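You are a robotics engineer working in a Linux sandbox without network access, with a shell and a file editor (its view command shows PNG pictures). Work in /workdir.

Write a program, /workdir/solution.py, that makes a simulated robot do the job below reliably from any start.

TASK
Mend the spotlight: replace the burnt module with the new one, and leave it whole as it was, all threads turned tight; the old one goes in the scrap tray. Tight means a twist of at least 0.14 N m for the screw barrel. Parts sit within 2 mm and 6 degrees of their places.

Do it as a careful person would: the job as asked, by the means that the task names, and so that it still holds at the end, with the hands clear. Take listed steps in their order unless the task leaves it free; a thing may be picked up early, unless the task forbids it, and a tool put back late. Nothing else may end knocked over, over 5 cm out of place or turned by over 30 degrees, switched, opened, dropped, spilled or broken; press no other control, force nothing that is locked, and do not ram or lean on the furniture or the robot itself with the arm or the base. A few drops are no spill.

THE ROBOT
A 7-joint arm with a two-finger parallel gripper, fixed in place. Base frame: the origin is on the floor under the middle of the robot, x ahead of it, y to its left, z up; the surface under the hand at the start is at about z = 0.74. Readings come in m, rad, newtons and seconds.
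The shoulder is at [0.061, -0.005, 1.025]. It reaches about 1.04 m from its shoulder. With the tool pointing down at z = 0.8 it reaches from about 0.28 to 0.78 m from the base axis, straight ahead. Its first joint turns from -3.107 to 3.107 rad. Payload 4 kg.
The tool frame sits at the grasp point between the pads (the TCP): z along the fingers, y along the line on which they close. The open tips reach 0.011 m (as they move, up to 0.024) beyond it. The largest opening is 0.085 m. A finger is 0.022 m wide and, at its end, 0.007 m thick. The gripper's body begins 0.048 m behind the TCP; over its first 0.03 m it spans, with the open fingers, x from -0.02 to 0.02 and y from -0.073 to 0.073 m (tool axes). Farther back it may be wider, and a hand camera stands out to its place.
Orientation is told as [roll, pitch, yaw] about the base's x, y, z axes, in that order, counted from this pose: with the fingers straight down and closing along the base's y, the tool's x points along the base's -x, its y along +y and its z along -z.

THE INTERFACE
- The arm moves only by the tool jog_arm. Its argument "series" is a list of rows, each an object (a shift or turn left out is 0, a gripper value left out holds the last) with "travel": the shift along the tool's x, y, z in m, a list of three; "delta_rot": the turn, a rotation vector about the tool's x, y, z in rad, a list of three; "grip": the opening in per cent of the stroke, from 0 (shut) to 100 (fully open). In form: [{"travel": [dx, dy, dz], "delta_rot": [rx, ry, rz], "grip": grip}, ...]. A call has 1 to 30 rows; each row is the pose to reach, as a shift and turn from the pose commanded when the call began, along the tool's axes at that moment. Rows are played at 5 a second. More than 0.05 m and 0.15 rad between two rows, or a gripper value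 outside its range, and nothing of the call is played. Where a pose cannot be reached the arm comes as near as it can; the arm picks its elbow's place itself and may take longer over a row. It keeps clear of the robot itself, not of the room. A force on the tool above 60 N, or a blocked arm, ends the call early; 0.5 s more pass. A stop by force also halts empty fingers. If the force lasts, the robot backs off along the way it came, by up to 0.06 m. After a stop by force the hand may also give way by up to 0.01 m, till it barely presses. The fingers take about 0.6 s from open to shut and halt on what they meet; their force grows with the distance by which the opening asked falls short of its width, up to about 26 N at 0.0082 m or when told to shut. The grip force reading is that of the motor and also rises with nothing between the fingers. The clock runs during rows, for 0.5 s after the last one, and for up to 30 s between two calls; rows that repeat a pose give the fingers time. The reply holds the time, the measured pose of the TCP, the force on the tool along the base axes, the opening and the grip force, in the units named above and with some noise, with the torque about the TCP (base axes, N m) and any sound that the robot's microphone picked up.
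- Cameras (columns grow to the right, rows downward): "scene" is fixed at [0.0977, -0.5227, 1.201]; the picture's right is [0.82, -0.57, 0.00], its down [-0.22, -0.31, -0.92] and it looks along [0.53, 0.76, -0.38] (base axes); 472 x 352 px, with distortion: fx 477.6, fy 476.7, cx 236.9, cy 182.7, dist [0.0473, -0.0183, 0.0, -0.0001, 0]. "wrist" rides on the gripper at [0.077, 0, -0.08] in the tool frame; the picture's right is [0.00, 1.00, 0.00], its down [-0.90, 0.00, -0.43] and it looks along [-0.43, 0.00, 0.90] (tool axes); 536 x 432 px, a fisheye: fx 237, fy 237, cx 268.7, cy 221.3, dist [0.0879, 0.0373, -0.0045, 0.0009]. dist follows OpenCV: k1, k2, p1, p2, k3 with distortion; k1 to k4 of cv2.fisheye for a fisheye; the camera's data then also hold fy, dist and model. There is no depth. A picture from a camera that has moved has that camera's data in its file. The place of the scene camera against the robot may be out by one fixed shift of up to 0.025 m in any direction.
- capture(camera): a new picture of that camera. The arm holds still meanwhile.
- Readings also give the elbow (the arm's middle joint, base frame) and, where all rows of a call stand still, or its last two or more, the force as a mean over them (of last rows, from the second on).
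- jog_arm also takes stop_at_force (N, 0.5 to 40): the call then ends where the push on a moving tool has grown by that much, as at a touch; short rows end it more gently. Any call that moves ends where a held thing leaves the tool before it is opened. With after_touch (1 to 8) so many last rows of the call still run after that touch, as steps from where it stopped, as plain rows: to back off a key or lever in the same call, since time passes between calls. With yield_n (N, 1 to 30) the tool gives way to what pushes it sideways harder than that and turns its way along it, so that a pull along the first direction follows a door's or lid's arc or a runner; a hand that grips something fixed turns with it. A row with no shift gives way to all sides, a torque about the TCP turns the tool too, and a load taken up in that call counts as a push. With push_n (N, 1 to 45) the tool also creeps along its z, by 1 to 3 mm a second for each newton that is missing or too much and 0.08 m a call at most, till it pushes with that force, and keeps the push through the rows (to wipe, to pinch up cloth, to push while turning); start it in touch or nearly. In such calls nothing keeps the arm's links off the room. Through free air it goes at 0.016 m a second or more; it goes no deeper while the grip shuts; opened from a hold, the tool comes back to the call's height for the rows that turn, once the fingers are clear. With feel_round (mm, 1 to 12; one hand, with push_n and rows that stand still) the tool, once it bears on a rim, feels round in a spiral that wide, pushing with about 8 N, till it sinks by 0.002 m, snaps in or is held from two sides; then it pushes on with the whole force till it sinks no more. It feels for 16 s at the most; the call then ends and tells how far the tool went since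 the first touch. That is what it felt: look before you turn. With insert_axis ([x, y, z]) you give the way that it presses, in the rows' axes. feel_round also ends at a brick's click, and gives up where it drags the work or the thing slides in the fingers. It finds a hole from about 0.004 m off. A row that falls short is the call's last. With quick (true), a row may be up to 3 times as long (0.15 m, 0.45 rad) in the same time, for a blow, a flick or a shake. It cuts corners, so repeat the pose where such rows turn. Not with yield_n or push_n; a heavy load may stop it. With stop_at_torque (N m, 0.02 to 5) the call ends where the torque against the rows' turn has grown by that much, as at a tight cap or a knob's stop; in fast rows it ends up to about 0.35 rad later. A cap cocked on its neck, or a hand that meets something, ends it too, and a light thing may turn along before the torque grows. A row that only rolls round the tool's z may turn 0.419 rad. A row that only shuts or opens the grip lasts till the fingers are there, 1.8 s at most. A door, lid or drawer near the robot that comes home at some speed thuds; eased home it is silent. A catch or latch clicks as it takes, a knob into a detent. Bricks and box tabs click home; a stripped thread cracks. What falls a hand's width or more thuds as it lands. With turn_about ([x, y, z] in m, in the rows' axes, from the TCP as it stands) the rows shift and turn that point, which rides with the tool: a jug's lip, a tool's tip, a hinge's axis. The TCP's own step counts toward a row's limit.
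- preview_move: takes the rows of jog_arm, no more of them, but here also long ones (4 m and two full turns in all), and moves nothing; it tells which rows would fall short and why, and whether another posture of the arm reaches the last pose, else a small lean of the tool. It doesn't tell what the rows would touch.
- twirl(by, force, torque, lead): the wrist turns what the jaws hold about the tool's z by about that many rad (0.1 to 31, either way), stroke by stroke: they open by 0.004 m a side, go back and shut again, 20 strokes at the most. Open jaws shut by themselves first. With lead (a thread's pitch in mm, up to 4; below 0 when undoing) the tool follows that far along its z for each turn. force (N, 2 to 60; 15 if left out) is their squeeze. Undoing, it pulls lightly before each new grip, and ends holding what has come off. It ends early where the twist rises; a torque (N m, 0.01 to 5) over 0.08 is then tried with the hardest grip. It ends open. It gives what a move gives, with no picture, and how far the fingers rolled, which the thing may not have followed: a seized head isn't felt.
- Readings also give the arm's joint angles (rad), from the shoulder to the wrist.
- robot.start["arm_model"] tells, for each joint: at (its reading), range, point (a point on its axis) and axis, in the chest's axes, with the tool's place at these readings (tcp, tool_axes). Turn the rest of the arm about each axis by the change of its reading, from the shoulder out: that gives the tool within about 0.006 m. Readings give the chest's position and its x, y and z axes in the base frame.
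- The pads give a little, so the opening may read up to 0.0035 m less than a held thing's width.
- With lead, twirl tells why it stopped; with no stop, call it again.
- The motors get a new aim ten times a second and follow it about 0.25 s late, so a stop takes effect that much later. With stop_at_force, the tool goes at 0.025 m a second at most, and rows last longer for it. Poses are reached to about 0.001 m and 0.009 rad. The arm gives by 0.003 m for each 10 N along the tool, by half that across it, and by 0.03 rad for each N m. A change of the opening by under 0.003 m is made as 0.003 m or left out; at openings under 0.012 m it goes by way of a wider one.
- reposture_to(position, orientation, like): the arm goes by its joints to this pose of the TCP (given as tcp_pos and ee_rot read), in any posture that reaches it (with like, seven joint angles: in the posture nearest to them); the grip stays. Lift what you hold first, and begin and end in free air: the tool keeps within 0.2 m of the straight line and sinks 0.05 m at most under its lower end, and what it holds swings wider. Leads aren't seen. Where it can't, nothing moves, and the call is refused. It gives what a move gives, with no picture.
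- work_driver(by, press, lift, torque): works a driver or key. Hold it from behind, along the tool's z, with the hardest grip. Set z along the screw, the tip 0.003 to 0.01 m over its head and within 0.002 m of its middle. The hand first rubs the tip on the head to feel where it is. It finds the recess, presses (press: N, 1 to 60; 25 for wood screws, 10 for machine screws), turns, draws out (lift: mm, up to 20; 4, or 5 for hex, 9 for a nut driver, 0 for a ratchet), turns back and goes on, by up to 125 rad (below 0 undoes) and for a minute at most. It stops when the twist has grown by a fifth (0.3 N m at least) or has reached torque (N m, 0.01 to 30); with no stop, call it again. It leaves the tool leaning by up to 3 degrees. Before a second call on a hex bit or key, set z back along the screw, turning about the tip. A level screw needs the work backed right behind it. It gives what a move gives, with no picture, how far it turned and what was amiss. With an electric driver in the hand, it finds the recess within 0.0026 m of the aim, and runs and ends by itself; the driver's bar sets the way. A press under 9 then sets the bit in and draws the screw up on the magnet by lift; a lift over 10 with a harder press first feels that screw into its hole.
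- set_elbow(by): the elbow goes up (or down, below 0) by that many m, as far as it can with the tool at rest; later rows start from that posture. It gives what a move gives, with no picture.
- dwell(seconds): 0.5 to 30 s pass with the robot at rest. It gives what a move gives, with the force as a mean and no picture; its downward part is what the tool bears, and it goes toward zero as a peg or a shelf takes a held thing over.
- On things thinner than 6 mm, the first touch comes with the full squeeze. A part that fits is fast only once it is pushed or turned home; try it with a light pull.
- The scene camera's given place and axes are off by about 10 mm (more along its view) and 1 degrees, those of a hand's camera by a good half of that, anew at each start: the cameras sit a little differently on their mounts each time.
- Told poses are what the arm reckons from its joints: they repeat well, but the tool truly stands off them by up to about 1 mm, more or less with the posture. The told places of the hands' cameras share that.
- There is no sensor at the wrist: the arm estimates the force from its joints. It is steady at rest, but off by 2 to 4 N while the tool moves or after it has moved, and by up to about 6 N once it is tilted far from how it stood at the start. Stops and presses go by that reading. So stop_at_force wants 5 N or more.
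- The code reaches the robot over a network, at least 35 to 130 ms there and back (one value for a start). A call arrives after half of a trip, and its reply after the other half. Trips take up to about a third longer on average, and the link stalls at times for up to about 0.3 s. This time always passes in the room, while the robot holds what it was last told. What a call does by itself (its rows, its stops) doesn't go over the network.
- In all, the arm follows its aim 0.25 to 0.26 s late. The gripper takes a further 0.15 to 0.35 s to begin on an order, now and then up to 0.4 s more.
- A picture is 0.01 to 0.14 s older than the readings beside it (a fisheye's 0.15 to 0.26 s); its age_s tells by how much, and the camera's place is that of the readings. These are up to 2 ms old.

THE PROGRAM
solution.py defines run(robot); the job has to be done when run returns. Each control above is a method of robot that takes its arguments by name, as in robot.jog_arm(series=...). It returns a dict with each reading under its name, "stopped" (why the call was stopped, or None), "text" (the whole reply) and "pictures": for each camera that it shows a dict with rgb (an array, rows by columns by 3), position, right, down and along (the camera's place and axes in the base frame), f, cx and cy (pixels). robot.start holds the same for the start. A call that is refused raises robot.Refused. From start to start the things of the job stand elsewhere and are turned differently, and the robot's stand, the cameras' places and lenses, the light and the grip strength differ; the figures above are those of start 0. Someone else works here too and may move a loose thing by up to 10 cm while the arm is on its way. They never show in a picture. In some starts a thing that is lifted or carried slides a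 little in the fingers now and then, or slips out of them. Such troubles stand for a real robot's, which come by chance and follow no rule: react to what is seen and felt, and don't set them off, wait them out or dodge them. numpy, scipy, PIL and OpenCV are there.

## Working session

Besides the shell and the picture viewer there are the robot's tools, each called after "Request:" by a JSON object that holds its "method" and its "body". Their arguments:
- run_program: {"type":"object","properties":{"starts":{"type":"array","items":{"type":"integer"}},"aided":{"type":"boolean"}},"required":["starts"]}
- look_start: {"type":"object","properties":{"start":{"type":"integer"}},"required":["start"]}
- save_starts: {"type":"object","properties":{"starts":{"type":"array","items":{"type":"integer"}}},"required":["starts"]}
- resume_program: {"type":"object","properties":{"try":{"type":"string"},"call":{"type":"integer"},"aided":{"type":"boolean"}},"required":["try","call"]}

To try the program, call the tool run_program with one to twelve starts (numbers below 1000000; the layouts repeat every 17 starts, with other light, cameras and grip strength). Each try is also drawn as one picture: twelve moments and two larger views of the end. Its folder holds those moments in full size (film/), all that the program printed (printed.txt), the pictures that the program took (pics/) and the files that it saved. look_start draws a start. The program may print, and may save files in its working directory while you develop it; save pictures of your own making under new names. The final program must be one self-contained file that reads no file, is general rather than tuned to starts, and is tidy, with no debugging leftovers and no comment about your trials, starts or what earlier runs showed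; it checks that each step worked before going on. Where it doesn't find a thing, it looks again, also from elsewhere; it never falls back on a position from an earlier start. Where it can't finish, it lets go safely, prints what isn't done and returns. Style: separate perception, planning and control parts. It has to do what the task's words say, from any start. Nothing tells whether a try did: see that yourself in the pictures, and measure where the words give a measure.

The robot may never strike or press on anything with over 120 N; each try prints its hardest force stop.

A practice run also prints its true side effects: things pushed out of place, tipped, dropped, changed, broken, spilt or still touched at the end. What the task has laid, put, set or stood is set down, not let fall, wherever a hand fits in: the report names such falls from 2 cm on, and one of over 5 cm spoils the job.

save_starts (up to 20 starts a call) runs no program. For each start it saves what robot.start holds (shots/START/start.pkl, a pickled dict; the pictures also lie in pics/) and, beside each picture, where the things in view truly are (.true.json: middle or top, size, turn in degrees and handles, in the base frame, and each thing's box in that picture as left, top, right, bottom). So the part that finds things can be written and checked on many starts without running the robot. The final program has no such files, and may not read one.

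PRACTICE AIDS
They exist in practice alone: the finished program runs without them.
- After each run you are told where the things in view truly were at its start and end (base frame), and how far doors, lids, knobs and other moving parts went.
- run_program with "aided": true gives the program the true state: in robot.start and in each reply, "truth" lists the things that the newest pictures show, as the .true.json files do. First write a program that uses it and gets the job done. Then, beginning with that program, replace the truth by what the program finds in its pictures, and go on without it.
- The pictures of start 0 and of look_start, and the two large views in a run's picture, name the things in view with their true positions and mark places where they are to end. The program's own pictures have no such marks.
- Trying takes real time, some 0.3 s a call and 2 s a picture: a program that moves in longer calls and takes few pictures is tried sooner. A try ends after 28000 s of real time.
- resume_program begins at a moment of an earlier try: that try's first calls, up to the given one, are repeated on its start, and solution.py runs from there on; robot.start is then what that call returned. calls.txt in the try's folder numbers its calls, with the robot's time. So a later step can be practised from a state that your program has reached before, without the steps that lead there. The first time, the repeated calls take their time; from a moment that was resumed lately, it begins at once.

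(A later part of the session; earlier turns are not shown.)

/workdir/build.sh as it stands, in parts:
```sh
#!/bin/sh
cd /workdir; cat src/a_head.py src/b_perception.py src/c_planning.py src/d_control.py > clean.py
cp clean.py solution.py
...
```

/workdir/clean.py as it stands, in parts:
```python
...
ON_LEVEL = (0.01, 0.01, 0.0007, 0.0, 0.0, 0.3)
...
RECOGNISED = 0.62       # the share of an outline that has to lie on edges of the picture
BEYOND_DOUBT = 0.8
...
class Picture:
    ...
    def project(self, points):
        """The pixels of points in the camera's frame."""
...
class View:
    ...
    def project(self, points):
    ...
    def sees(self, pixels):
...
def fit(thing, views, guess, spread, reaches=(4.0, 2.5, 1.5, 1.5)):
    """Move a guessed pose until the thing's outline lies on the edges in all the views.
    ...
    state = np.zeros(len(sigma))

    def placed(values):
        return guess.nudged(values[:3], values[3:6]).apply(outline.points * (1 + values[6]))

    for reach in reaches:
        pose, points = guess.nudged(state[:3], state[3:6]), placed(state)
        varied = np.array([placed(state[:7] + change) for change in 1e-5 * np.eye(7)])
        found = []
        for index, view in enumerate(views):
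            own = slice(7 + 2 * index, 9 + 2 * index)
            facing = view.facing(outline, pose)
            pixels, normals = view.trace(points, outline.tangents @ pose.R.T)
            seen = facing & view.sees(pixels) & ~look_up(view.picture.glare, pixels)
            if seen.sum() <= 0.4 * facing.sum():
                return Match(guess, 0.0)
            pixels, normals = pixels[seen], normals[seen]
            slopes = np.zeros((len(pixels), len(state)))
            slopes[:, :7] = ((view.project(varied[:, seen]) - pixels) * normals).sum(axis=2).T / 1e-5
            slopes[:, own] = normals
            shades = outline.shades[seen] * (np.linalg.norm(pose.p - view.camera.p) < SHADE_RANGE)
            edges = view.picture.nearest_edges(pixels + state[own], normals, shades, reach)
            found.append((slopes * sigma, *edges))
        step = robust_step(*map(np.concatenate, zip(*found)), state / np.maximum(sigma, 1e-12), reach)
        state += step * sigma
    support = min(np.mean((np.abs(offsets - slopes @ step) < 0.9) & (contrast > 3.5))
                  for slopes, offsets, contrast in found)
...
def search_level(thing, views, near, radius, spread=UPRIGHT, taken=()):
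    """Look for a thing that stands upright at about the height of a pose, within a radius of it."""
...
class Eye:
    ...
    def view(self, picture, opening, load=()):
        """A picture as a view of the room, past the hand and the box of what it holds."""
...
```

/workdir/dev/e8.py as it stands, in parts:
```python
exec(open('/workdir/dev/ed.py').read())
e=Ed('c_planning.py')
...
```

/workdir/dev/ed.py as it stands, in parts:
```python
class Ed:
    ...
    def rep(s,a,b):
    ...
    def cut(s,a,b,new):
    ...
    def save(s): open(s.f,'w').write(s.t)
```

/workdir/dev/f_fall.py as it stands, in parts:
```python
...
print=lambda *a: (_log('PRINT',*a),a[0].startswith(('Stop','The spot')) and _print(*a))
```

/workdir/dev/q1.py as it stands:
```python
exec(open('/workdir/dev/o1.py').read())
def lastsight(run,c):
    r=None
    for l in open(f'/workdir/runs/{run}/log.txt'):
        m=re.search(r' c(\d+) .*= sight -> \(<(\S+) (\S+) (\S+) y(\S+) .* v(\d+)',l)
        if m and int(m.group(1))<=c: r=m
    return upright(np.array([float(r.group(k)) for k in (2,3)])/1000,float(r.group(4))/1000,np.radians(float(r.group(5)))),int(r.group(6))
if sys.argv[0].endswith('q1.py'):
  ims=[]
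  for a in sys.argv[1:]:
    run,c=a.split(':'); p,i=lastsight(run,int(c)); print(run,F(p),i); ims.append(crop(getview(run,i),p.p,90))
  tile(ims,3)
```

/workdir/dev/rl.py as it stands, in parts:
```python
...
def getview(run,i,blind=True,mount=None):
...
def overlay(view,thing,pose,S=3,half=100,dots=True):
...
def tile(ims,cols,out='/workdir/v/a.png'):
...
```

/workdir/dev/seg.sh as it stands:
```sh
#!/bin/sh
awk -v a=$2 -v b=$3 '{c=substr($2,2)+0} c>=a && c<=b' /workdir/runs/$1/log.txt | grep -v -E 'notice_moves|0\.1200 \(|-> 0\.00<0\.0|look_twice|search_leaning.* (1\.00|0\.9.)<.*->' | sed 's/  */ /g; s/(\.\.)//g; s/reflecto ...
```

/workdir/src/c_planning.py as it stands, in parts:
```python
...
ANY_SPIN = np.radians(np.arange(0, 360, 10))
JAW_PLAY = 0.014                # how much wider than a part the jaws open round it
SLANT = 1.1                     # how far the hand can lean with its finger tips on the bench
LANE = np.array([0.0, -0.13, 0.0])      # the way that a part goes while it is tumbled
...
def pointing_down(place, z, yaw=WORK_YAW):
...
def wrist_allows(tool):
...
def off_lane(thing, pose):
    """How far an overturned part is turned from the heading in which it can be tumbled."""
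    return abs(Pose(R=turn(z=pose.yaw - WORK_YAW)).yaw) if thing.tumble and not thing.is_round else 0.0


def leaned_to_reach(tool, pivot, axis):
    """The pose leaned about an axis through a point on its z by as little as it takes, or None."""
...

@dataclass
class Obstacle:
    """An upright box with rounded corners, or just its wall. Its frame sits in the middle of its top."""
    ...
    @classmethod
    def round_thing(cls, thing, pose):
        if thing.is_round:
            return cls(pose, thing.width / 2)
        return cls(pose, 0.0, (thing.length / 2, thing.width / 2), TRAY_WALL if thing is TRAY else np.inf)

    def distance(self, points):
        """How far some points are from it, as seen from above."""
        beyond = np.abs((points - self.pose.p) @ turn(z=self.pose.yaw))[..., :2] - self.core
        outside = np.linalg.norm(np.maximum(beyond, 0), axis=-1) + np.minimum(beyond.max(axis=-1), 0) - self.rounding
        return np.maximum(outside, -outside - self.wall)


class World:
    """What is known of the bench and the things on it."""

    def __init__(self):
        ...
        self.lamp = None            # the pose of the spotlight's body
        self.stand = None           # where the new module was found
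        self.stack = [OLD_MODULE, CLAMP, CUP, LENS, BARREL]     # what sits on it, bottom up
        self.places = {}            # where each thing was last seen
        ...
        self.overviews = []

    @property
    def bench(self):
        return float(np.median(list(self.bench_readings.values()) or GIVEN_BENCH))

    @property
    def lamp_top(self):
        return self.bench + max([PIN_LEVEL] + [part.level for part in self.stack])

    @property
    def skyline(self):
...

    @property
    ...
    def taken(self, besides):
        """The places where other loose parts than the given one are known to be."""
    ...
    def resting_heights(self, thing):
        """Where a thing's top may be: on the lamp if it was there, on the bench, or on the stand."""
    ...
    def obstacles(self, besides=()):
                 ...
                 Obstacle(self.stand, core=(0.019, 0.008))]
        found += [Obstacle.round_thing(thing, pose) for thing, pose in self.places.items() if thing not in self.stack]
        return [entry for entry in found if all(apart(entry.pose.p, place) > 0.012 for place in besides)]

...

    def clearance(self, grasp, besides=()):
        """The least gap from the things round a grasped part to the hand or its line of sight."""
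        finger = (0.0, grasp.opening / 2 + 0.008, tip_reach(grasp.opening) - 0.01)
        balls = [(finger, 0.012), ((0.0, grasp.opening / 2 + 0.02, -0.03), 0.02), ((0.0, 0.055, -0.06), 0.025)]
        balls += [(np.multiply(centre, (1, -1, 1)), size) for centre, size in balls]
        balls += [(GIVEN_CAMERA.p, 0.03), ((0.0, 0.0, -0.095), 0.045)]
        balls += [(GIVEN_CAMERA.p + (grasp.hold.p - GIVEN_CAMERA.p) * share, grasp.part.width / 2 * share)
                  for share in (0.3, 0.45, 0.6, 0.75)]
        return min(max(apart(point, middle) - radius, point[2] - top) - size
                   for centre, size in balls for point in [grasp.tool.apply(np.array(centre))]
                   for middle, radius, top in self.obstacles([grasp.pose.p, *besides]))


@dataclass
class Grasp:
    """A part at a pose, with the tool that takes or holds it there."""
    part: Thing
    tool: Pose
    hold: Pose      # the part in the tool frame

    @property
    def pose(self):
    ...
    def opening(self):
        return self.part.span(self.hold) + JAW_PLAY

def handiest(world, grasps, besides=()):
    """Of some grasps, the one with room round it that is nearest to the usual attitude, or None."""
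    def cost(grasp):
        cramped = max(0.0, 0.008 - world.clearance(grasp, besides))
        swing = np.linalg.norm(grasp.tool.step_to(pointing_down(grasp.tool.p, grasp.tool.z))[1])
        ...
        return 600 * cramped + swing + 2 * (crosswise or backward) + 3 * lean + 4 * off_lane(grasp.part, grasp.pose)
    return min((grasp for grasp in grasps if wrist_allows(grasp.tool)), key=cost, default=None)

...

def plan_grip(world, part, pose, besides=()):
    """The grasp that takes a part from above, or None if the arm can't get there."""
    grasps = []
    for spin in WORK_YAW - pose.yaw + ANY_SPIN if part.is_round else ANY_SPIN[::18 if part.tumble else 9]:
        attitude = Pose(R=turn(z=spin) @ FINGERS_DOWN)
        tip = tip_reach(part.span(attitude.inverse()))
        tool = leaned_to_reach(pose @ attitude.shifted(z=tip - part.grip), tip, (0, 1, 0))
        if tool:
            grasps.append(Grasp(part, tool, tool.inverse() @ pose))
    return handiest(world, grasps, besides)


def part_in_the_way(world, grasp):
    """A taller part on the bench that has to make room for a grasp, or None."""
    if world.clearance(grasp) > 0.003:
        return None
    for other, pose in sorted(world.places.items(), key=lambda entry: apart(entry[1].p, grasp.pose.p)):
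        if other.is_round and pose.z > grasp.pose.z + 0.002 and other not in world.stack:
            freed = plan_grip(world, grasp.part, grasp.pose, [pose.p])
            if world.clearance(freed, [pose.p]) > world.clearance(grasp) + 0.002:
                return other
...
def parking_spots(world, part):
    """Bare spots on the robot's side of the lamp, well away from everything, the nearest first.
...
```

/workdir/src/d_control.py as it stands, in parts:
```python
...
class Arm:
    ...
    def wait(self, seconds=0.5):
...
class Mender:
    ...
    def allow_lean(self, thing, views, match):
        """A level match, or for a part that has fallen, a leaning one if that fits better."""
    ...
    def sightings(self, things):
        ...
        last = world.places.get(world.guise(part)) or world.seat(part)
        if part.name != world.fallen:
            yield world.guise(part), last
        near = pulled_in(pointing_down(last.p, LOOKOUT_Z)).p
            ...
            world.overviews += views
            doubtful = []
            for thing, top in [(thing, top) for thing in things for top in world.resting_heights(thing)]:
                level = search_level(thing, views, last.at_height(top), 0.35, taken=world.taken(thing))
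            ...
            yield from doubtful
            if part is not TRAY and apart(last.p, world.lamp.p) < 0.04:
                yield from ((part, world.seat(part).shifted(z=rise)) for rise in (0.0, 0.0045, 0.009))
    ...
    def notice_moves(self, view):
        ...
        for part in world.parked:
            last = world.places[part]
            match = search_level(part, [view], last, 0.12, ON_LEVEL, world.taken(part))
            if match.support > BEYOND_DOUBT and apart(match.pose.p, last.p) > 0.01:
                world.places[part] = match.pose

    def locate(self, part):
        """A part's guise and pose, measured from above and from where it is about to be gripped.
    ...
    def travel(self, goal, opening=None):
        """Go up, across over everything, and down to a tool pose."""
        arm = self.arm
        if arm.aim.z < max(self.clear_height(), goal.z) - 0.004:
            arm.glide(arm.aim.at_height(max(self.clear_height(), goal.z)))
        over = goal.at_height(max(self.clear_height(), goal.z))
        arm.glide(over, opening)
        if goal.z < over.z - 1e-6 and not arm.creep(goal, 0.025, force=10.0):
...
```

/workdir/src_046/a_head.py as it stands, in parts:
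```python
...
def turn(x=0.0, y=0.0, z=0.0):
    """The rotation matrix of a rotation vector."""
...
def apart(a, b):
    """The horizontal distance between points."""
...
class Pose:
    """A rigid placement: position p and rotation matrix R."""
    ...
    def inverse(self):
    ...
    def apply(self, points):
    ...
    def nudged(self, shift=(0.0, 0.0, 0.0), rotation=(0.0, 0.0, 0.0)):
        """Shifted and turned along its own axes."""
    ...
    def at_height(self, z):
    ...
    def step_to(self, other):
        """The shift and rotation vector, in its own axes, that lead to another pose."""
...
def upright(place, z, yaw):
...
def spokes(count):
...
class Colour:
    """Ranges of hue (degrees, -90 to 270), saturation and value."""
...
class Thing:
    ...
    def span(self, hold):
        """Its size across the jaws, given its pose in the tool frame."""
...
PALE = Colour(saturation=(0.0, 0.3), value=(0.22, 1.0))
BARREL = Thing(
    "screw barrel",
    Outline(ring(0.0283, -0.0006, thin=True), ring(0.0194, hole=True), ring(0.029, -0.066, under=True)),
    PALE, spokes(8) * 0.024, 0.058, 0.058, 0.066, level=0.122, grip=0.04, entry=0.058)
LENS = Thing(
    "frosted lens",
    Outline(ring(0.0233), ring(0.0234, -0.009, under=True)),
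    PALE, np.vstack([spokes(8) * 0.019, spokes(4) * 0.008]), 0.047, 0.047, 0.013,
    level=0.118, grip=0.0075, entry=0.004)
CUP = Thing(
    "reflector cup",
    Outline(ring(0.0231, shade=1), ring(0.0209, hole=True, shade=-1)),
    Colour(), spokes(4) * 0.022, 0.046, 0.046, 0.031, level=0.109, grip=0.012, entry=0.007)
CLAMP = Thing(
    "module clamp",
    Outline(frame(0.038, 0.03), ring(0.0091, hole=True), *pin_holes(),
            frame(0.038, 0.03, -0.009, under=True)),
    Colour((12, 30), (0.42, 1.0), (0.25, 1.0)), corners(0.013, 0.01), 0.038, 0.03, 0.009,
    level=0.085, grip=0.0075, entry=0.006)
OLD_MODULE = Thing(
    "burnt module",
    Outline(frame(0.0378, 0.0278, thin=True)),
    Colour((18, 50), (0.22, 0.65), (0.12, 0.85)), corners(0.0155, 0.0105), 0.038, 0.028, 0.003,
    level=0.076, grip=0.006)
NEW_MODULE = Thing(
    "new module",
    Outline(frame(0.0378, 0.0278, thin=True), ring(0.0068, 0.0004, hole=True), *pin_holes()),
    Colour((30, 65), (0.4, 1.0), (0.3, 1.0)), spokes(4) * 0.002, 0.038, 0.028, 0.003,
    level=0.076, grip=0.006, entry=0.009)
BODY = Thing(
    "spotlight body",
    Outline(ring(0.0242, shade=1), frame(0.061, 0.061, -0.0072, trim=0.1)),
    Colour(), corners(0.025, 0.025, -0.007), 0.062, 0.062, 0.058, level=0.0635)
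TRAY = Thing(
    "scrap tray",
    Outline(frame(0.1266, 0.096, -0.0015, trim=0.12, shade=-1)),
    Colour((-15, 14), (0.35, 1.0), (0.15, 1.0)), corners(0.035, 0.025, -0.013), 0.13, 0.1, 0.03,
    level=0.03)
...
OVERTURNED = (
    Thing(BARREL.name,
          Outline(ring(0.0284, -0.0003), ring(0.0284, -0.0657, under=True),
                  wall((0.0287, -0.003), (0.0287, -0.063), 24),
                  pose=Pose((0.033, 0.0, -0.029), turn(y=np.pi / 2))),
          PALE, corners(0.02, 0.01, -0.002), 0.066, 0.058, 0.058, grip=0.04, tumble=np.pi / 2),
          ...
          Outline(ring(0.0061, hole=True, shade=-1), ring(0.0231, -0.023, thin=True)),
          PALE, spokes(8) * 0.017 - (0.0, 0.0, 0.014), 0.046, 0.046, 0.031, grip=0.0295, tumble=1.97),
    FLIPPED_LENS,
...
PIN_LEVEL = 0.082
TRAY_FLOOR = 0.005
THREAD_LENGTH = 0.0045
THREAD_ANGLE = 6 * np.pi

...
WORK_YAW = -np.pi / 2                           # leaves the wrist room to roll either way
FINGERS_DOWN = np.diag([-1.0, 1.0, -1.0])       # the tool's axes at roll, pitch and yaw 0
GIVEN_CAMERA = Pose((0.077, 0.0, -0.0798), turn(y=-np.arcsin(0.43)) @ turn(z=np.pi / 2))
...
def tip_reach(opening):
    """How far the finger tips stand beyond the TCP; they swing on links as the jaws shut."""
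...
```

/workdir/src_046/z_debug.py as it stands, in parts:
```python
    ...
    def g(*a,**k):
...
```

```bash
cd /workdir && cat > /tmp/e.py <<'EOF'
exec(open('/workdir/dev/ed.py').read())
e=Ed('c_planning.py')
e.cut('''        """The least gap from the things round''','''@dataclass
class Grasp''','''        """The least gap from the things round a grasped part to the hand or its line of sight.

        Both are taken as balls. A blocked sight counts for less than a blocked hand.
        """
        inner, tip = grasp.opening / 2, tip_reach(grasp.opening)
        finger = [(0.005, inner + 0.007, tip - 0.008, 0.008), (-0.005, inner + 0.007, tip - 0.008, 0.008),
                  (0.0, inner + 0.02, -0.03, 0.02), (0.0, 0.055, -0.06, 0.025)]
        hand = np.vstack([finger, np.multiply(finger, (1, -1, 1, 1)), (*GIVEN_CAMERA.p, 0.03), (0, 0, -0.095, 0.045)])
        sight = np.linspace((*GIVEN_CAMERA.p, 0.0), (*grasp.hold.p, grasp.part.width / 2), 8)[2:6]
        obstacles = self.obstacles([grasp.pose.p, *besides])
        by_hand, by_sight = (min(obstacle.gap(grasp.tool.apply(balls[:, :3]), balls[:, 3]) for obstacle in obstacles)
                             for balls in (hand, sight))
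        return min(by_hand, max(by_sight, by_sight / 4))


''')
e.rep('''        return np.maximum(outside, -outside - self.wall)
''','''        return np.maximum(outside, -outside - self.wall)

    def gap(self, centres, radii):
        """How far the nearest of some balls is from it."""
        return (np.maximum(self.distance(centres), centres[:, 2] - self.pose.z) - radii).min()
''')
e.rep("def round_thing(","def around(").rep("Obstacle.round_thing(","Obstacle.around(")
e.rep('''    hold: Pose      # the part in the tool frame
''','''    hold: Pose      # the part in the tool frame
    play: float = JAW_PLAY
''').rep("return self.part.span(self.hold) + JAW_PLAY","return self.part.span(self.hold) + self.play")
e.cut('''        cramped = max(0.0, 0.008''','''    return min((grasp for grasp in grasps if wrist''','''        part, tool = grasp.part, grasp.tool
        cramped = max(0.0, 0.008 - world.clearance(grasp, besides))
        balked = sum(apart(tool.p, other.p) < 0.02 and abs(tool.R[:, 1] @ other.R[:, 1]) > 0.9
                     for other in world.balked)
        swing = np.linalg.norm(tool.step_to(pointing_down(tool.p, tool.z))[1])
        lean = np.pi - tool.tilt + 2 * abs(tool.R[2, 1])
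        crosswise = part.span(grasp.hold) != part.width
        backward = part.tumble > 0 and grasp.hold.R[1, 1] < 0
        return (600 * cramped + 8 * balked + swing + 3 * lean + 2 * (crosswise or backward)
                + 3 * (grasp.play < JAW_PLAY) + 4 * off_lane(part, grasp.pose))
''')
e.cut('''def plan_grip(''','''def part_in_the_way''','''def plan_grip(world, part, pose, besides=()):
    """The grasp that takes a part from above, or None if the arm can't get there.

    Where room is short, a flat part can be taken off its middle, with the jaws barely open.
    """
    grasps, styles = [], [(0.0, JAW_PLAY)]
    if part.height < 0.01:
        styles += [(0.008, 0.007), (-0.008, 0.007)]
    for spin in WORK_YAW - pose.yaw + ANY_SPIN if part.is_round else ANY_SPIN[::9 if part.height < 0.01 else 18]:
        attitude = Pose(R=turn(z=spin) @ FINGERS_DOWN)
        tip = tip_reach(part.span(attitude.inverse()))
        for offset, play in styles:
            tool = leaned_to_reach(pose @ attitude.nudged((offset, 0.0, part.grip - tip)), tip, (0, 1, 0))
            if tool:
                grasps.append(Grasp(part, tool, tool.inverse() @ pose, play))
    return handiest(world, grasps, besides)


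''')
e.t=e.t.replace("part.height < 0.01","part.is_flat")
e.rep("if world.clearance(grasp) > 0.003:","if world.clearance(grasp) > 0.005:")
e.save()
Ed('a_head.py').rep("TRAY_FLOOR = 0.005\n","TRAY_FLOOR = 0.005\nTRAY_WALL = 0.006\n").rep('''    @property
    def box(self):''','''    @property
    def is_flat(self):
        return self.height < 0.01

    @property
    def box(self):''').rep('''          PALE, spokes(8) * 0.017 - (0.0, 0.0, 0.014), 0.046,''','''          Colour(value=(0.0, 0.3)), spokes(4) * 0.002, 0.046,''').save()
e=Ed('d_control.py')
e.cut('''            doubtful = []
            for thing, top in''','''            if part is not TRAY and apart''','''            found = []
            for thing, top in [(thing, top) for thing in things for top in world.resting_heights(thing)]:
                level = search_level(thing, views, last.at_height(top), 0.35, taken=world.taken(thing))
                match = self.allow_lean(thing, views, level)
                pose = match.pose.at_height(max(match.pose.z, world.bench + thing.height) if fallen else top)
                if match.support > BEYOND_DOUBT and thing is part and not fallen:
                    yield thing, pose
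                elif match.support > RECOGNISED:
                    found.append((0.3 * pose.tilt - match.support, thing, pose))
            yield from (entry[1:] for entry in sorted(found, key=lambda entry: entry[0]))
''')
e.rep('''        if part.name != world.fallen:
            yield''','''        fallen = part.name == world.fallen
        if not fallen:
            yield''')
e.rep('''            last = world.places[part]
            match = search_level(part, [view], last, 0.12, ON_LEVEL, world.taken(part))
''','''            last = world.places[part]
            support = fit(part, [view], last, ON_LEVEL).support
            if support > BEYOND_DOUBT or world.fallen and not view.sees(view.project(last.p)):
                continue
            match = search_level(part, [view], last, 0.12, ON_LEVEL, world.taken(part))
''')
e.rep('''        arm = self.arm
        arm.wait(1.0)
        if self.held and''','''        arm = self.arm
        if "force" in arm.halt and not self.held:
            self.world.balked.append(arm.pose)
        arm.wait(1.0)
        if self.held and''')
e.save()
EOF
python3 /tmp/e.py; ./build.sh dev dev/f_fall.py; cat dev/o5.py | head -30
cat > dev/q2.py <<'EOF'
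exec(open('/workdir/dev/q1.py').read())
def world_of(run,i):
    T={}
    for e in LOG(run)[:i+1]:
        if e['truth']: T.update(e['truth'])
    w=World(); b=T['spotlight body']; w.lamp=upright(b['centre'],0.74+BODY.level,np.radians(b['yaw'])); w.stand=upright(w.lamp.p+(-0.04,0.2,0),0.761,WORK_YAW); w.stack=[]
    for part in (TRAY,CLAMP,CUP,LENS,BARREL):
        t=T[part.name]; w.places[part]=upright(t['centre'],t['foot_top_z'][1],np.radians(t['yaw']))
    return w
for run,c,th,tilt in (('046_start114',239,OVERTURNED[5],0),('046_start118',206,OLD_MODULE,0),('046_start119',320,NEW_MODULE,0.536),('046_start120',321,OLD_MODULE,0)):
    p,i=lastsight(run,c); w=world_of(run,i); p=p.nudged(rotation=(0,tilt,0)); w.places[th]=p
    for k in range(3):
        t0=time.time(); g=plan_grip(w,th,p); print(run,F(p),F(g.tool),g.opening,round(w.clearance(g),4),round(time.time()-t0,3)); w.balked.append(g.tool)
t0=time.time(); plan_grip(w,CUP,w.places[CUP]); print(time.time()-t0)
w.overviews=[getview(run,k) for k in range(2,6)]; t0=time.time(); print(next(parking_spots(w,CUP)),time.time()-t0)
EOF
python3 dev/q2.py
```

```text
1714 solution.py
exec(open('/workdir/dev/o1.py').read())
for run,part,n,c,yaw,tilt in cases():
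    V=[getview(run,n+k) for k in range(4)]
    print(run[-3:],part.name,tilt,end=': ')
    for th in guises(part):
        t0=time.time(); l=search_level(th,V[:2],upright(c,0.74+th.height,WORK_YAW),0.35); t1=time.time(); m=search_leaning(th,V[:2],l); t2=time.time()
        s=f'[{l.support:.2f} {m.support:.2f} d{apart(m.pose.p,c)*1000:.0f} z{(m.pose.z-0.74-th.height)*1000:.0f} t{np.degrees(m.pose.tilt):.0f} {t1-t0:.1f}s'
        g=m.pose if apart(m.pose.p,c)<0.02 else upright(c,0.74+th.height,WORK_YAW)
        l=search_level(th,V[2:3],g,0.02,ON_LEVEL); m=search_leaning(th,V[2:3],l)
        l2=fit(th,V[2:],upright(m.pose.p,m.pose.z,m.pose.yaw),UPRIGHT,(6.,4.,2.5,1.5,1.5)) if m.support else m; m2=search_leaning(th,V[2:],l2)
        print(s+f' | {l.support:.2f} {m.support:.2f} | {l2.support:.2f} {m2.support:.2f} t{np.degrees(m2.pose.tilt):.0f}]',end=' ')
    print()
046_start114 <699.3 41.5 744.4 y-12.7 t0.0> <699.3 41.5 761.3 y-102.7 t180.0> 0.052 0.0036 0.011
046_start114 <699.3 41.5 744.4 y-12.7 t0.0> <699.3 41.5 762.3 y-12.7 t180.0> 0.042 -0.0077 0.01
046_start114 <699.3 41.5 744.4 y-12.7 t0.0> <699.3 41.5 761.3 y-102.7 t180.0> 0.052 0.0036 0.01
046_start118 <596.3 -80.5 744.9 y-92.0 t0.0> <596.6 -72.5 762.8 y-92.0 t180.0> 0.035 -0.003 0.007
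046_start118 <596.3 -80.5 744.9 y-92.0 t0.0> <596.3 -80.5 761.8 y178.0 t180.0> 0.052 -0.0048 0.007
046_start118 <596.3 -80.5 744.9 y-92.0 t0.0> <596.6 -72.5 762.8 y-92.0 t180.0> 0.035 -0.003 0.007
046_start119 <603.1 303.2 754.6 y-89.9 t30.7> <603.1 294.1 770.0 y-89.9 t149.3> 0.042 -0.0009 0.01
046_start119 <603.1 303.2 754.6 y-89.9 t30.7> <603.1 294.6 769.1 y-179.9 t149.3> 0.052 0.006 0.01
046_start119 <603.1 303.2 754.6 y-89.9 t30.7> <603.1 294.1 770.0 y-89.9 t149.3> 0.042 -0.0009 0.01
046_start120 <660.8 -335.0 740.9 y-103.5 t0.0> <660.8 -335.0 758.8 y-103.5 t180.0> 0.042 -0.0012 0.007
046_start120 <660.8 -335.0 740.9 y-103.5 t0.0> <660.8 -335.0 757.8 y166.5 t180.0> 0.052 -0.0022 0.007
046_start120 <660.8 -335.0 740.9 y-103.5 t0.0> <660.8 -335.0 758.8 y-103.5 t180.0> 0.042 -0.0012 0.007
0.022078752517700195
[0.57 0.21 0.74] 0.050597190856933594
```

```bash
cd /workdir && cat > /tmp/e.py <<'EOF'
exec(open('/workdir/dev/ed.py').read())
e=Ed('c_planning.py')
e.cut('''    def clearance(self''','''        inner, tip = grasp''','''    def crowding(self, grasp, besides=()):
        """How much room a grasp lacks round the hand, and, counting for less, round its line of sight."""
''').rep('''        return min(by_hand, max(by_sight, by_sight / 4))''','''        return max(0.0, 0.008 - by_hand) + max(0.0, 0.008 - by_sight) / 3''')
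e.rep('''        cramped = max(0.0, 0.008 - world.clearance(grasp, besides))
''','').rep('''        return (600 * cramped + 8 * balked + swing + 3 * lean + 2 * (crosswise or backward)
                + 3 * (grasp.play < JAW_PLAY) + 4 * off_lane(part, grasp.pose))''','''        return (600 * world.crowding(grasp, besides) + 8 * balked + swing + 3 * lean
                + 2 * (crosswise or backward) + 2.5 * (grasp.play < JAW_PLAY) + 4 * off_lane(part, grasp.pose))''')
e.rep("if world.clearance(grasp) > 0.005:","if world.crowding(grasp) < 0.002:").rep("if world.clearance(freed, [pose.p]) > world.clearance(grasp) + 0.002:","if world.crowding(freed, [pose.p]) < world.crowding(grasp) - 0.001:")
e.rep('''    return abs(Pose(R=turn(z=pose.yaw - WORK_YAW)).yaw) if thing.tumble and not thing.is_round else 0.0''','''    half = np.radians(thing.symmetry) / 2
    return abs((pose.yaw - WORK_YAW + half) % (2 * half) - half) if thing.tumble and not thing.is_round else 0.0''')
e.rep('''        inner, tip = grasp.opening / 2, tip_reach(grasp.opening)
        finger''','''        inner, tip = grasp.opening / 2, tip_reach(grasp.opening)
        # Both are taken as balls: x, y, z in the tool frame, and the radius.
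        finger''')
e.save()
EOF
python3 /tmp/e.py; sed -i 's/w.clearance/w.crowding/' dev/q2.py; python3 dev/q2.py; python3 dev/o5.py 2>&1 | grep -i cup | cut -c1-260
```

```text
046_start114 <699.3 41.5 744.4 y-12.7 t0.0> <699.3 41.5 761.3 y-102.7 t180.0> 0.052 0.0044 0.013
046_start114 <699.3 41.5 744.4 y-12.7 t0.0> <699.3 41.5 762.3 y-12.7 t180.0> 0.042 0.0157 0.011
046_start114 <699.3 41.5 744.4 y-12.7 t0.0> <699.3 41.5 761.3 y-102.7 t180.0> 0.052 0.0044 0.012
046_start118 <596.3 -80.5 744.9 y-92.0 t0.0> <596.6 -72.5 762.8 y-92.0 t180.0> 0.035 0.011 0.009
046_start118 <596.3 -80.5 744.9 y-92.0 t0.0> <588.3 -80.2 761.8 y178.0 t180.0> 0.045 0.0097 0.007
046_start118 <596.3 -80.5 744.9 y-92.0 t0.0> <596.6 -72.5 762.8 y-92.0 t180.0> 0.035 0.011 0.007
046_start119 <603.1 303.2 754.6 y-89.9 t30.7> <603.1 294.1 770.0 y-89.9 t149.3> 0.042 0.0089 0.01
046_start119 <603.1 303.2 754.6 y-89.9 t30.7> <603.1 294.6 769.1 y-179.9 t149.3> 0.052 0.002 0.009
046_start119 <603.1 303.2 754.6 y-89.9 t30.7> <603.1 294.1 770.0 y-89.9 t149.3> 0.042 0.0089 0.008
046_start120 <660.8 -335.0 740.9 y-103.5 t0.0> <660.8 -335.0 758.8 y-103.5 t180.0> 0.042 0.0103 0.007
046_start120 <660.8 -335.0 740.9 y-103.5 t0.0> <660.8 -335.0 757.8 y166.5 t180.0> 0.052 0.0102 0.006
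046_start120 <660.8 -335.0 740.9 y-103.5 t0.0> <660.8 -335.0 758.8 y-103.5 t180.0> 0.042 0.0103 0.006
0.02021646499633789
[0.57 0.21 0.74] 0.0460505485534668
100 reflector cup 58: [0.58 0.58 d142 z-9 t0 0.3s | 0.21 0.21 | 0.18 0.18 t0] [0.84 0.84 d10 z1 t0 16.7s | 0.96 0.96 | 0.93 0.93 t0] [0.29 0.29 d274 z-0 t0 0.1s | 0.00 0.00 | 0.00 0.00 t0] 
101 reflector cup 180: [0.54 0.54 d59 z-8 t0 0.3s | 0.29 0.29 | 0.50 0.50 t0] [0.92 0.92 d62 z-3 t0 15.0s | 0.49 0.75 | 0.00 0.00 t0] [1.00 1.00 d3 z1 t0 0.1s | 0.92 0.92 | 0.92 0.92 t0] 
103 reflector cup 180: [0.51 0.51 d91 z-7 t0 0.3s | 0.23 0.23 | 0.54 0.54 t0] [0.69 0.86 d97 z-7 t13 17.2s | 0.52 0.76 | 0.41 0.41 t0] [0.96 0.96 d2 z1 t0 0.1s | 0.88 0.88 | 0.89 0.89 t0] 
104 reflector cup 180: [0.50 0.50 d108 z-10 t0 0.3s | 0.27 0.27 | 0.50 0.50 t0] [0.73 0.94 d120 z-14 t38 15.5s | 0.52 0.82 | 0.10 0.10 t0] [0.99 0.99 d2 z1 t0 0.1s | 0.92 0.92 | 0.92 0.92 t0] 
107 reflector cup 162: [0.53 0.53 d6 z-13 t0 0.3s | 0.43 0.43 | 0.34 0.34 t0] [0.66 0.88 d0 z-9 t14 15.3s | 0.55 0.79 | 0.15 0.15 t0] [0.30 0.87 d3 z4 t18 0.1s | 0.68 0.95 | 0.22 0.80 t18] 
```

```bash
cd /workdir && cat > dev/q3.py <<'EOF'
exec(open('/workdir/dev/q2.py').read().split("for run,c,th")[0])
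h=handiest
def handiest(w,gs,b=()):
    for g in gs: print(F(g.tool),g.opening,round(w.crowding(g),4),wrist_allows(g.tool))
    return h(w,gs,b)
p,i=lastsight('046_start120',321); w=world_of('046_start120',i); w.places[OLD_MODULE]=p; plan_grip(w,OLD_MODULE,p); print(F(w.places[TRAY]))
v=getview('046_start120',i); im=overlay(v,TRAY,w.places[TRAY],S=3,half=150); tile([im],1)
EOF
python3 dev/q3.py;  dev/seg.sh 046_start120 319 321 200
```

```text
<660.8 -335.0 758.8 y-103.5 t180.0> 0.042 0.0103 True
<662.7 -327.2 758.8 y-103.5 t180.0> 0.035 0.019 True
<658.9 -342.8 758.8 y-103.5 t180.0> 0.035 0.0064 True
<660.8 -335.0 757.8 y-13.5 t180.0> 0.052 0.0129 False
<653.0 -333.1 757.8 y-13.5 t180.0> 0.045 0.0181 False
<668.6 -336.9 757.8 y-13.5 t180.0> 0.045 0.0127 False
<660.8 -335.0 758.8 y76.5 t180.0> 0.042 0.0092 False
<658.9 -342.8 758.8 y76.5 t180.0> 0.035 0.0053 False
<662.7 -327.2 758.8 y76.5 t180.0> 0.035 0.0178 False
<660.8 -335.0 757.8 y166.5 t180.0> 0.052 0.0102 True
<668.6 -336.9 757.8 y166.5 t180.0> 0.045 0.0102 True
<653.0 -333.1 757.8 y166.5 t180.0> 0.045 0.0155 True
<642.0 -238.0 770.0 y-128.0 t0.0>
 551.1 c319 = search_level burnt module (v94) <660.7 -334.7 740.8 y-102.8 t0.0> 0.0200  -> 0.98<660.8 -335.0 740.9 y-103.5 t0.0>
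 551.1 c319 = sight -> (<660.8 -335.0 740.9 y-103.5 t0.0> v94)
 551.1 c319 = plan_grip burnt module <660.8 -335.0 740.9 y-103.5 t0.0> -> <660.8 -335.0 758.8 y-103.5 t180.0> o42
 551.1 c319 = plan_grip burnt module <660.8 -335.0 740.9 y-103.5 t0.0> ([0.5974 0.0059 0.8064]) -> <660.8 -335.0 758.8 y-103.5 t180.0> o42
 551.1 c319 = plan_grip burnt module <660.8 -335.0 740.9 y-103.5 t0.0> ([0.5217 0.0961 0.7717]) -> <660.8 -335.0 758.8 y-103.5 t180.0> o42
 551.1 c319 = plan_grip burnt module <660.8 -335.0 740.9 y-103.5 t0.0> ([0.6274 0.1254 0.7537]) -> <660.8 -335.0 758.8 y-103.5 t180.0> o42
 557.1 c321 . {'stop_at_force': 10.0} [ 661.8 -335.5 791.9] [-0.002, -0.002, -1.806] F [-0.1, -0.4, 2.5] w 0.0432 0.1 stopped in row 17: the force on the tool changed by as much as was asked; the comm
 557.1 c321 !! RAISE locate the way down ended early (stopped in row 17: the force on the tool changed by as much as was asked)
 557.1 c321 PRINT Trying again: the way down ended early (stopped in row 17: the force on the tool changed by as much as was asked).
 557.1 c321 > recover 
```

```bash
cd /workdir && cat > /tmp/e.py <<'EOF'
exec(open('/workdir/dev/ed.py').read())
Ed('c_planning.py').rep("return max(0.0, 0.008 - by_hand) + max(0.0, 0.008 - by_sight) / 3","return max(0.0, ROOM - by_hand) ** 2 / ROOM + max(0.0, ROOM - by_sight) / 3").rep(
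'''SLANT = 1.1 ''','''ROOM = 0.008                    # the gap that the hand should keep from other things
SLANT = 1.1 ''').save()
EOF
python3 /tmp/e.py; python3 dev/q2.py; ./build.sh dev dev/f_fall.py; rm -rf src_047; cp -r src src_047
```

```text
046_start114 <699.3 41.5 744.4 y-12.7 t0.0> <699.3 41.5 761.3 y-102.7 t180.0> 0.052 0.0025 0.011
046_start114 <699.3 41.5 744.4 y-12.7 t0.0> <699.3 41.5 761.3 y-102.7 t180.0> 0.052 0.0025 0.01
046_start114 <699.3 41.5 744.4 y-12.7 t0.0> <699.3 41.5 761.3 y-102.7 t180.0> 0.052 0.0025 0.009
046_start118 <596.3 -80.5 744.9 y-92.0 t0.0> <588.3 -80.2 761.8 y178.0 t180.0> 0.045 0.0083 0.006
046_start118 <596.3 -80.5 744.9 y-92.0 t0.0> <596.6 -72.5 762.8 y-92.0 t180.0> 0.035 0.0151 0.006
046_start118 <596.3 -80.5 744.9 y-92.0 t0.0> <588.3 -80.2 761.8 y178.0 t180.0> 0.045 0.0083 0.006
046_start119 <603.1 303.2 754.6 y-89.9 t30.7> <603.1 301.0 774.0 y-89.9 t149.3> 0.035 0.0039 0.009
046_start119 <603.1 303.2 754.6 y-89.9 t30.7> <603.1 294.6 769.1 y-179.9 t149.3> 0.052 0.0005 0.009
046_start119 <603.1 303.2 754.6 y-89.9 t30.7> <603.1 301.0 774.0 y-89.9 t149.3> 0.035 0.0039 0.009
046_start120 <660.8 -335.0 740.9 y-103.5 t0.0> <658.9 -342.8 758.8 y-103.5 t180.0> 0.035 0.0046 0.007
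046_start120 <660.8 -335.0 740.9 y-103.5 t0.0> <660.8 -335.0 757.8 y166.5 t180.0> 0.052 0.013 0.006
046_start120 <660.8 -335.0 740.9 y-103.5 t0.0> <658.9 -342.8 758.8 y-103.5 t180.0> 0.035 0.0046 0.006
0.019240856170654297
[0.57 0.21 0.74] 0.044652462005615234
1713 solution.py
```

Request:
{"method": "run_program", "body": {"starts": [114,118,119,120,121,122,124,125,126,127,128,129], "aided": true}}

```text
start 114: the program ran to its end; ended at 1026 s after 625 calls; force stops 0; side effects: none; picture: runs/047_start114/film.png
truly, at the start (base frame, m): module middle [0.602, 0.33, 0.759], turned -90.0 degrees; frosted lens middle [0.642, 0.13, 0.852], turned -90.0 degrees; screw barrel middle [0.642, 0.13, 0.829], turned -90.0 degrees; scrap tray top [0.665, -0.04, 0.744], turned -100.0 degrees; scrap tray middle [0.665, -0.04, 0.755], turned -100.0 degrees; spotlight body middle [0.642, 0.13, 0.784], turned -90.0 degrees; bulb body middle [0.602, -0.362, 0.78], turned 0.0 degrees
truly, at the end (base frame, m): frosted lens middle [0.641, 0.13, 0.852], turned -80.0 degrees; screw barrel middle [0.642, 0.13, 0.829], turned 98.0 degrees; burnt module middle [0.665, -0.04, 0.745], turned -90.0 degrees; scrap tray top [0.665, -0.04, 0.744], turned -100.0 degrees; spotlight body middle [0.642, 0.13, 0.784], turned -91.0 degrees; scrap tray middle [0.665, -0.04, 0.755], turned -100.0 degrees; leaflet middle [0.918, 0.134, 0.873], turned -73.0 degrees
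The spotlight is mended and tight, and the burnt module is in the scrap tray.

start 118: the program ran to its end; ended at 678 s after 451 calls; force stops 0; side effects: none; picture: runs/047_start118/film.png
truly, at the start (base frame, m): module middle [0.652, 0.38, 0.759], turned -90.0 degrees; frosted lens middle [0.692, 0.18, 0.852], turned -90.0 degrees; screw barrel middle [0.692, 0.18, 0.829], turned -90.0 degrees; scrap tray top [0.585, -0.062, 0.744], turned -123.0 degrees; scrap tray middle [0.585, -0.062, 0.755], turned -123.0 degrees; spotlight body middle [0.692, 0.18, 0.784], turned -90.0 degrees
truly, at the end (base frame, m): frosted lens middle [0.692, 0.18, 0.852], turned -85.0 degrees; screw barrel middle [0.692, 0.18, 0.829], turned -89.0 degrees; burnt module middle [0.591, -0.066, 0.745], turned 90.0 degrees; scrap tray top [0.591, -0.067, 0.744], turned -124.0 degrees; spotlight body middle [0.692, 0.18, 0.784], turned -91.0 degrees; scrap tray middle [0.591, -0.067, 0.755], turned -124.0 degrees
The spotlight is mended and tight, and the burnt module is in the scrap tray.

start 119: the program ran to its end; ended at 494 s after 292 calls; force stops 0; side effects: none; picture: runs/047_start119/film.png
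truly, at the start (base frame, m): module middle [0.602, 0.33, 0.759], turned -90.0 degrees; frosted lens middle [0.642, 0.13, 0.852], turned -90.0 degrees; screw barrel middle [0.642, 0.13, 0.829], turned -90.0 degrees; scrap tray top [0.549, -0.117, 0.744], turned -114.0 degrees; spotlight body middle [0.642, 0.13, 0.784], turned -90.0 degrees; scrap tray middle [0.549, -0.117, 0.755], turned -114.0 degrees
truly, at the end (base frame, m): module middle [0.602, 0.33, 0.759], turned -90.0 degrees; reflector cup middle [0.421, 0.195, 0.756], turned -113.0 degrees; frosted lens middle [0.526, 0.224, 0.746], turned -112.0 degrees; module clamp middle [0.438, -0.001, 0.744], turned -90.0 degrees; screw barrel middle [0.497, 0.105, 0.773], turned -88.0 degrees; burnt module middle [0.641, 0.13, 0.814], turned -91.0 degrees; scrap tray top [0.549, -0.117, 0.744], turned -114.0 degrees; spotlight body middle [0.642, 0.13, 0.784], turned -90.0 degrees; leaflet middle [0.851, 0.18, 0.873], turned -94.0 degrees; scrap tray middle [0.549, -0.117, 0.755], turned -114.0 degrees
Stopping: the burnt module is nowhere in sight and in reach.

start 120: the program ran to its end; ended at 633 s after 437 calls; force stops 0; side effects: none; picture: runs/047_start120/film.png
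truly, at the start (base frame, m): module middle [0.702, 0.23, 0.759], turned -90.0 degrees; frosted lens middle [0.742, 0.03, 0.852], turned -90.0 degrees; screw barrel middle [0.742, 0.03, 0.829], turned -90.0 degrees; scrap tray top [0.642, -0.238, 0.744], turned -128.0 degrees
truly, at the end (base frame, m): frosted lens middle [0.742, 0.03, 0.852], turned -89.0 degrees; screw barrel middle [0.742, 0.03, 0.829], turned -91.0 degrees; burnt module middle [0.643, -0.239, 0.745], turned -89.0 degrees; scrap tray top [0.642, -0.239, 0.744], turned -128.0 degrees; spotlight body middle [0.742, 0.03, 0.784], turned -91.0 degrees
The spotlight is mended and tight, and the burnt module is in the scrap tray.

start 121: the program ran to its end; ended at 759 s after 505 calls; force stops 0; side effects: none; picture: runs/047_start121/film.png
truly, at the start (base frame, m): module middle [0.552, 0.28, 0.759], turned -90.0 degrees; frosted lens middle [0.592, 0.08, 0.852], turned -90.0 degrees; screw barrel middle [0.592, 0.08, 0.829], turned -90.0 degrees; scrap tray top [0.573, -0.159, 0.744], turned -129.0 degrees; spotlight body middle [0.592, 0.08, 0.784], turned -90.0 degrees; leaflet middle [0.785, 0.174, 0.873], turned -77.0 degrees
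truly, at the end (base frame, m): frosted lens middle [0.593, 0.08, 0.852], turned 21.0 degrees; screw barrel middle [0.592, 0.08, 0.829], turned -85.0 degrees; burnt module middle [0.574, -0.159, 0.745], turned -90.0 degrees; scrap tray top [0.574, -0.159, 0.744], turned -129.0 degrees; spotlight body middle [0.592, 0.08, 0.784], turned -91.0 degrees; leaflet middle [0.785, 0.174, 0.873], turned -77.0 degrees; scrap tray middle [0.574, -0.159, 0.755], turned -129.0 degrees
The spotlight is mended and tight, and the burnt module is in the scrap tray.

start 122: the program ran to its end; ended at 572 s after 321 calls; force stops 0; side effects: none; picture: runs/047_start122/film.png
truly, at the start (base frame, m): module middle [0.652, 0.28, 0.759], turned -90.0 degrees; frosted lens middle [0.692, 0.08, 0.852], turned -90.0 degrees; screw barrel middle [0.692, 0.08, 0.829], turned -90.0 degrees; scrap tray top [0.63, -0.174, 0.744], turned -61.0 degrees; spotlight body middle [0.692, 0.08, 0.784], turned -90.0 degrees
truly, at the end (base frame, m): module middle [0.693, 0.081, 0.814], turned -89.0 degrees; reflector cup middle [0.622, 0.064, 0.755], turned -2.0 degrees; frosted lens middle [0.577, 0.175, 0.746], turned -89.0 degrees; module clamp middle [0.693, 0.081, 0.821], turned -90.0 degrees; screw barrel middle [0.547, 0.056, 0.773], turned -89.0 degrees; burnt module middle [0.63, -0.174, 0.745], turned -90.0 degrees; scrap tray top [0.63, -0.174, 0.744], turned -61.0 degrees; spotlight body middle [0.693, 0.081, 0.784], turned -90.0 degrees; leaflet middle [0.917, 0.137, 0.873], turned -81.0 degrees
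Stopping: the reflector cup couldn't be moved in 5 attempts.

start 124: the program ran to its end; ended at 807 s after 521 calls; force stops 0; side effects: none; picture: runs/047_start124/film.png
truly, at the start (base frame, m): module middle [0.602, 0.38, 0.759], turned -90.0 degrees; frosted lens middle [0.642, 0.18, 0.852], turned -90.0 degrees; screw barrel middle [0.642, 0.18, 0.829], turned -90.0 degrees; scrap tray top [0.607, -0.08, 0.744], turned -124.0 degrees; spotlight body middle [0.642, 0.18, 0.784], turned -90.0 degrees
truly, at the end (base frame, m): frosted lens middle [0.642, 0.179, 0.852], turned -133.0 degrees; screw barrel middle [0.642, 0.18, 0.829], turned -87.0 degrees; burnt module middle [0.608, -0.084, 0.745], turned 0.0 degrees; scrap tray top [0.608, -0.084, 0.744], turned -124.0 degrees; spotlight body middle [0.642, 0.18, 0.784], turned -91.0 degrees; scrap tray middle [0.608, -0.084, 0.755], turned -124.0 degrees; leaflet middle [0.869, 0.056, 0.873], turned -81.0 degrees
The spotlight is mended and tight, and the burnt module is in the scrap tray.

start 125: the program ran to its end; ended at 983 s after 580 calls; force stops 0; side effects: none; picture: runs/047_start125/film.png
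truly, at the start (base frame, m): module middle [0.602, 0.38, 0.759], turned -90.0 degrees; frosted lens middle [0.642, 0.18, 0.852], turned -90.0 degrees; screw barrel middle [0.642, 0.18, 0.829], turned -90.0 degrees; scrap tray top [0.65, 0.024, 0.744], turned -91.0 degrees; spotlight body middle [0.642, 0.18, 0.784], turned -90.0 degrees
truly, at the end (base frame, m): frosted lens middle [0.643, 0.18, 0.852], turned -118.0 degrees; screw barrel middle [0.642, 0.18, 0.829], turned -88.0 degrees; burnt module middle [0.65, 0.023, 0.745], turned -90.0 degrees; scrap tray top [0.65, 0.024, 0.744], turned -91.0 degrees; spotlight body middle [0.642, 0.18, 0.784], turned -91.0 degrees; scrap tray middle [0.65, 0.024, 0.755], turned -91.0 degrees; leaflet middle [0.89, 0.114, 0.873], turned -85.0 degrees
The spotlight is mended and tight, and the burnt module is in the scrap tray.

start 126: the program ran to its end; ended at 756 s after 485 calls; force stops 0; side effects: none; picture: runs/047_start126/film.png
truly, at the start (base frame, m): module middle [0.652, 0.43, 0.759], turned -90.0 degrees; frosted lens middle [0.692, 0.23, 0.852], turned -90.0 degrees; screw barrel middle [0.692, 0.23, 0.829], turned -90.0 degrees; scrap tray top [0.66, 0.014, 0.744], turned -69.0 degrees; spotlight body middle [0.692, 0.23, 0.784], turned -90.0 degrees
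truly, at the end (base frame, m): frosted lens middle [0.691, 0.229, 0.852], turned -88.0 degrees; screw barrel middle [0.692, 0.23, 0.829], turned -23.0 degrees; burnt module middle [0.667, 0.016, 0.745], turned -90.0 degrees; scrap tray top [0.666, 0.015, 0.744], turned -69.0 degrees; spotlight body middle [0.692, 0.23, 0.784], turned -91.0 degrees; scrap tray middle [0.666, 0.015, 0.755], turned -69.0 degrees; leaflet middle [0.901, 0.344, 0.873], turned -78.0 degrees
The spotlight is mended and tight, and the burnt module is in the scrap tray.

start 127: the program ran to its end; ended at 665 s after 449 calls; force stops 0; side effects: none; picture: runs/047_start127/film.png
truly, at the start (base frame, m): module middle [0.602, 0.331, 0.759], turned -89.0 degrees; frosted lens middle [0.642, 0.13, 0.852], turned -90.0 degrees; screw barrel middle [0.642, 0.13, 0.829], turned -90.0 degrees; scrap tray top [0.753, -0.115, 0.744], turned -91.0 degrees; bulb body middle [0.602, -0.362, 0.78], turned 0.0 degrees; bulb body middle [0.602, -0.44, 0.78], turned 0.0 degrees; bulb driver middle [0.687, -0.362, 0.761], turned -90.0 degrees; bulb body middle [0.602, -0.518, 0.78], turned 0.0 degrees; scrap tray middle [0.753, -0.115, 0.755], turned -91.0 degrees; bulb driver middle [0.687, -0.518, 0.761], turned -90.0 degrees
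truly, at the end (base frame, m): frosted lens middle [0.642, 0.131, 0.851], turned -90.0 degrees; screw barrel middle [0.642, 0.13, 0.829], turned -89.0 degrees; burnt module middle [0.758, -0.114, 0.745], turned 90.0 degrees; scrap tray top [0.757, -0.114, 0.744], turned -91.0 degrees; spotlight body middle [0.642, 0.13, 0.784], turned -91.0 degrees; leaflet middle [0.855, 0.206, 0.873], turned -101.0 degrees
The spotlight is mended and tight, and the burnt module is in the scrap tray.

start 128: the program ran to its end; ended at 712 s after 476 calls; force stops 0; side effects: none; picture: runs/047_start128/film.png
truly, at the start (base frame, m): module middle [0.652, 0.28, 0.759], turned -90.0 degrees; frosted lens middle [0.692, 0.08, 0.852], turned -90.0 degrees; screw barrel middle [0.692, 0.08, 0.829], turned -90.0 degrees; scrap tray top [0.7, -0.128, 0.744], turned -128.0 degrees; spotlight body middle [0.692, 0.08, 0.784], turned -90.0 degrees; scrap tray middle [0.7, -0.128, 0.755], turned -128.0 degrees
truly, at the end (base frame, m): frosted lens middle [0.692, 0.08, 0.852], turned 12.0 degrees; screw barrel middle [0.692, 0.08, 0.829], turned -91.0 degrees; burnt module middle [0.7, -0.128, 0.745], turned -90.0 degrees; spotlight body middle [0.692, 0.08, 0.784], turned -91.0 degrees; scrap tray middle [0.7, -0.128, 0.755], turned -128.0 degrees
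The spotlight is mended and tight, and the burnt module is in the scrap tray.

start 129: the program ran to its end; ended at 220 s after 127 calls; force stops 0; side effects: none; picture: runs/047_start129/film.png
truly, at the start (base frame, m): module middle [0.552, 0.38, 0.759], turned -90.0 degrees; frosted lens middle [0.592, 0.18, 0.852], turned -90.0 degrees; screw barrel middle [0.592, 0.18, 0.829], turned -90.0 degrees; scrap tray top [0.552, -0.05, 0.744], turned -63.0 degrees; scrap tray middle [0.552, -0.05, 0.755], turned -63.0 degrees; bulb body middle [0.552, -0.312, 0.78], turned 0.0 degrees; bulb body middle [0.552, -0.39, 0.78], turned 0.0 degrees; bulb driver middle [0.637, -0.312, 0.761], turned -90.0 degrees
truly, at the end (base frame, m): module middle [0.552, 0.38, 0.759], turned -90.0 degrees; reflector cup middle [0.592, 0.18, 0.834], turned -89.0 degrees; frosted lens middle [0.589, 0.181, 0.854], turned -90.0 degrees; module clamp middle [0.592, 0.18, 0.821], turned -89.0 degrees; screw barrel middle [0.447, 0.156, 0.773], turned -87.0 degrees; burnt module middle [0.591, 0.18, 0.814], turned -89.0 degrees; scrap tray top [0.552, -0.05, 0.744], turned -63.0 degrees; spotlight body middle [0.592, 0.18, 0.784], turned -89.0 degrees; leaflet middle [0.805, 0.17, 0.873], turned -87.0 degrees; scrap tray middle [0.552, -0.05, 0.755], turned -63.0 degrees
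Stopping: the frosted lens is nowhere in sight and in reach.
```

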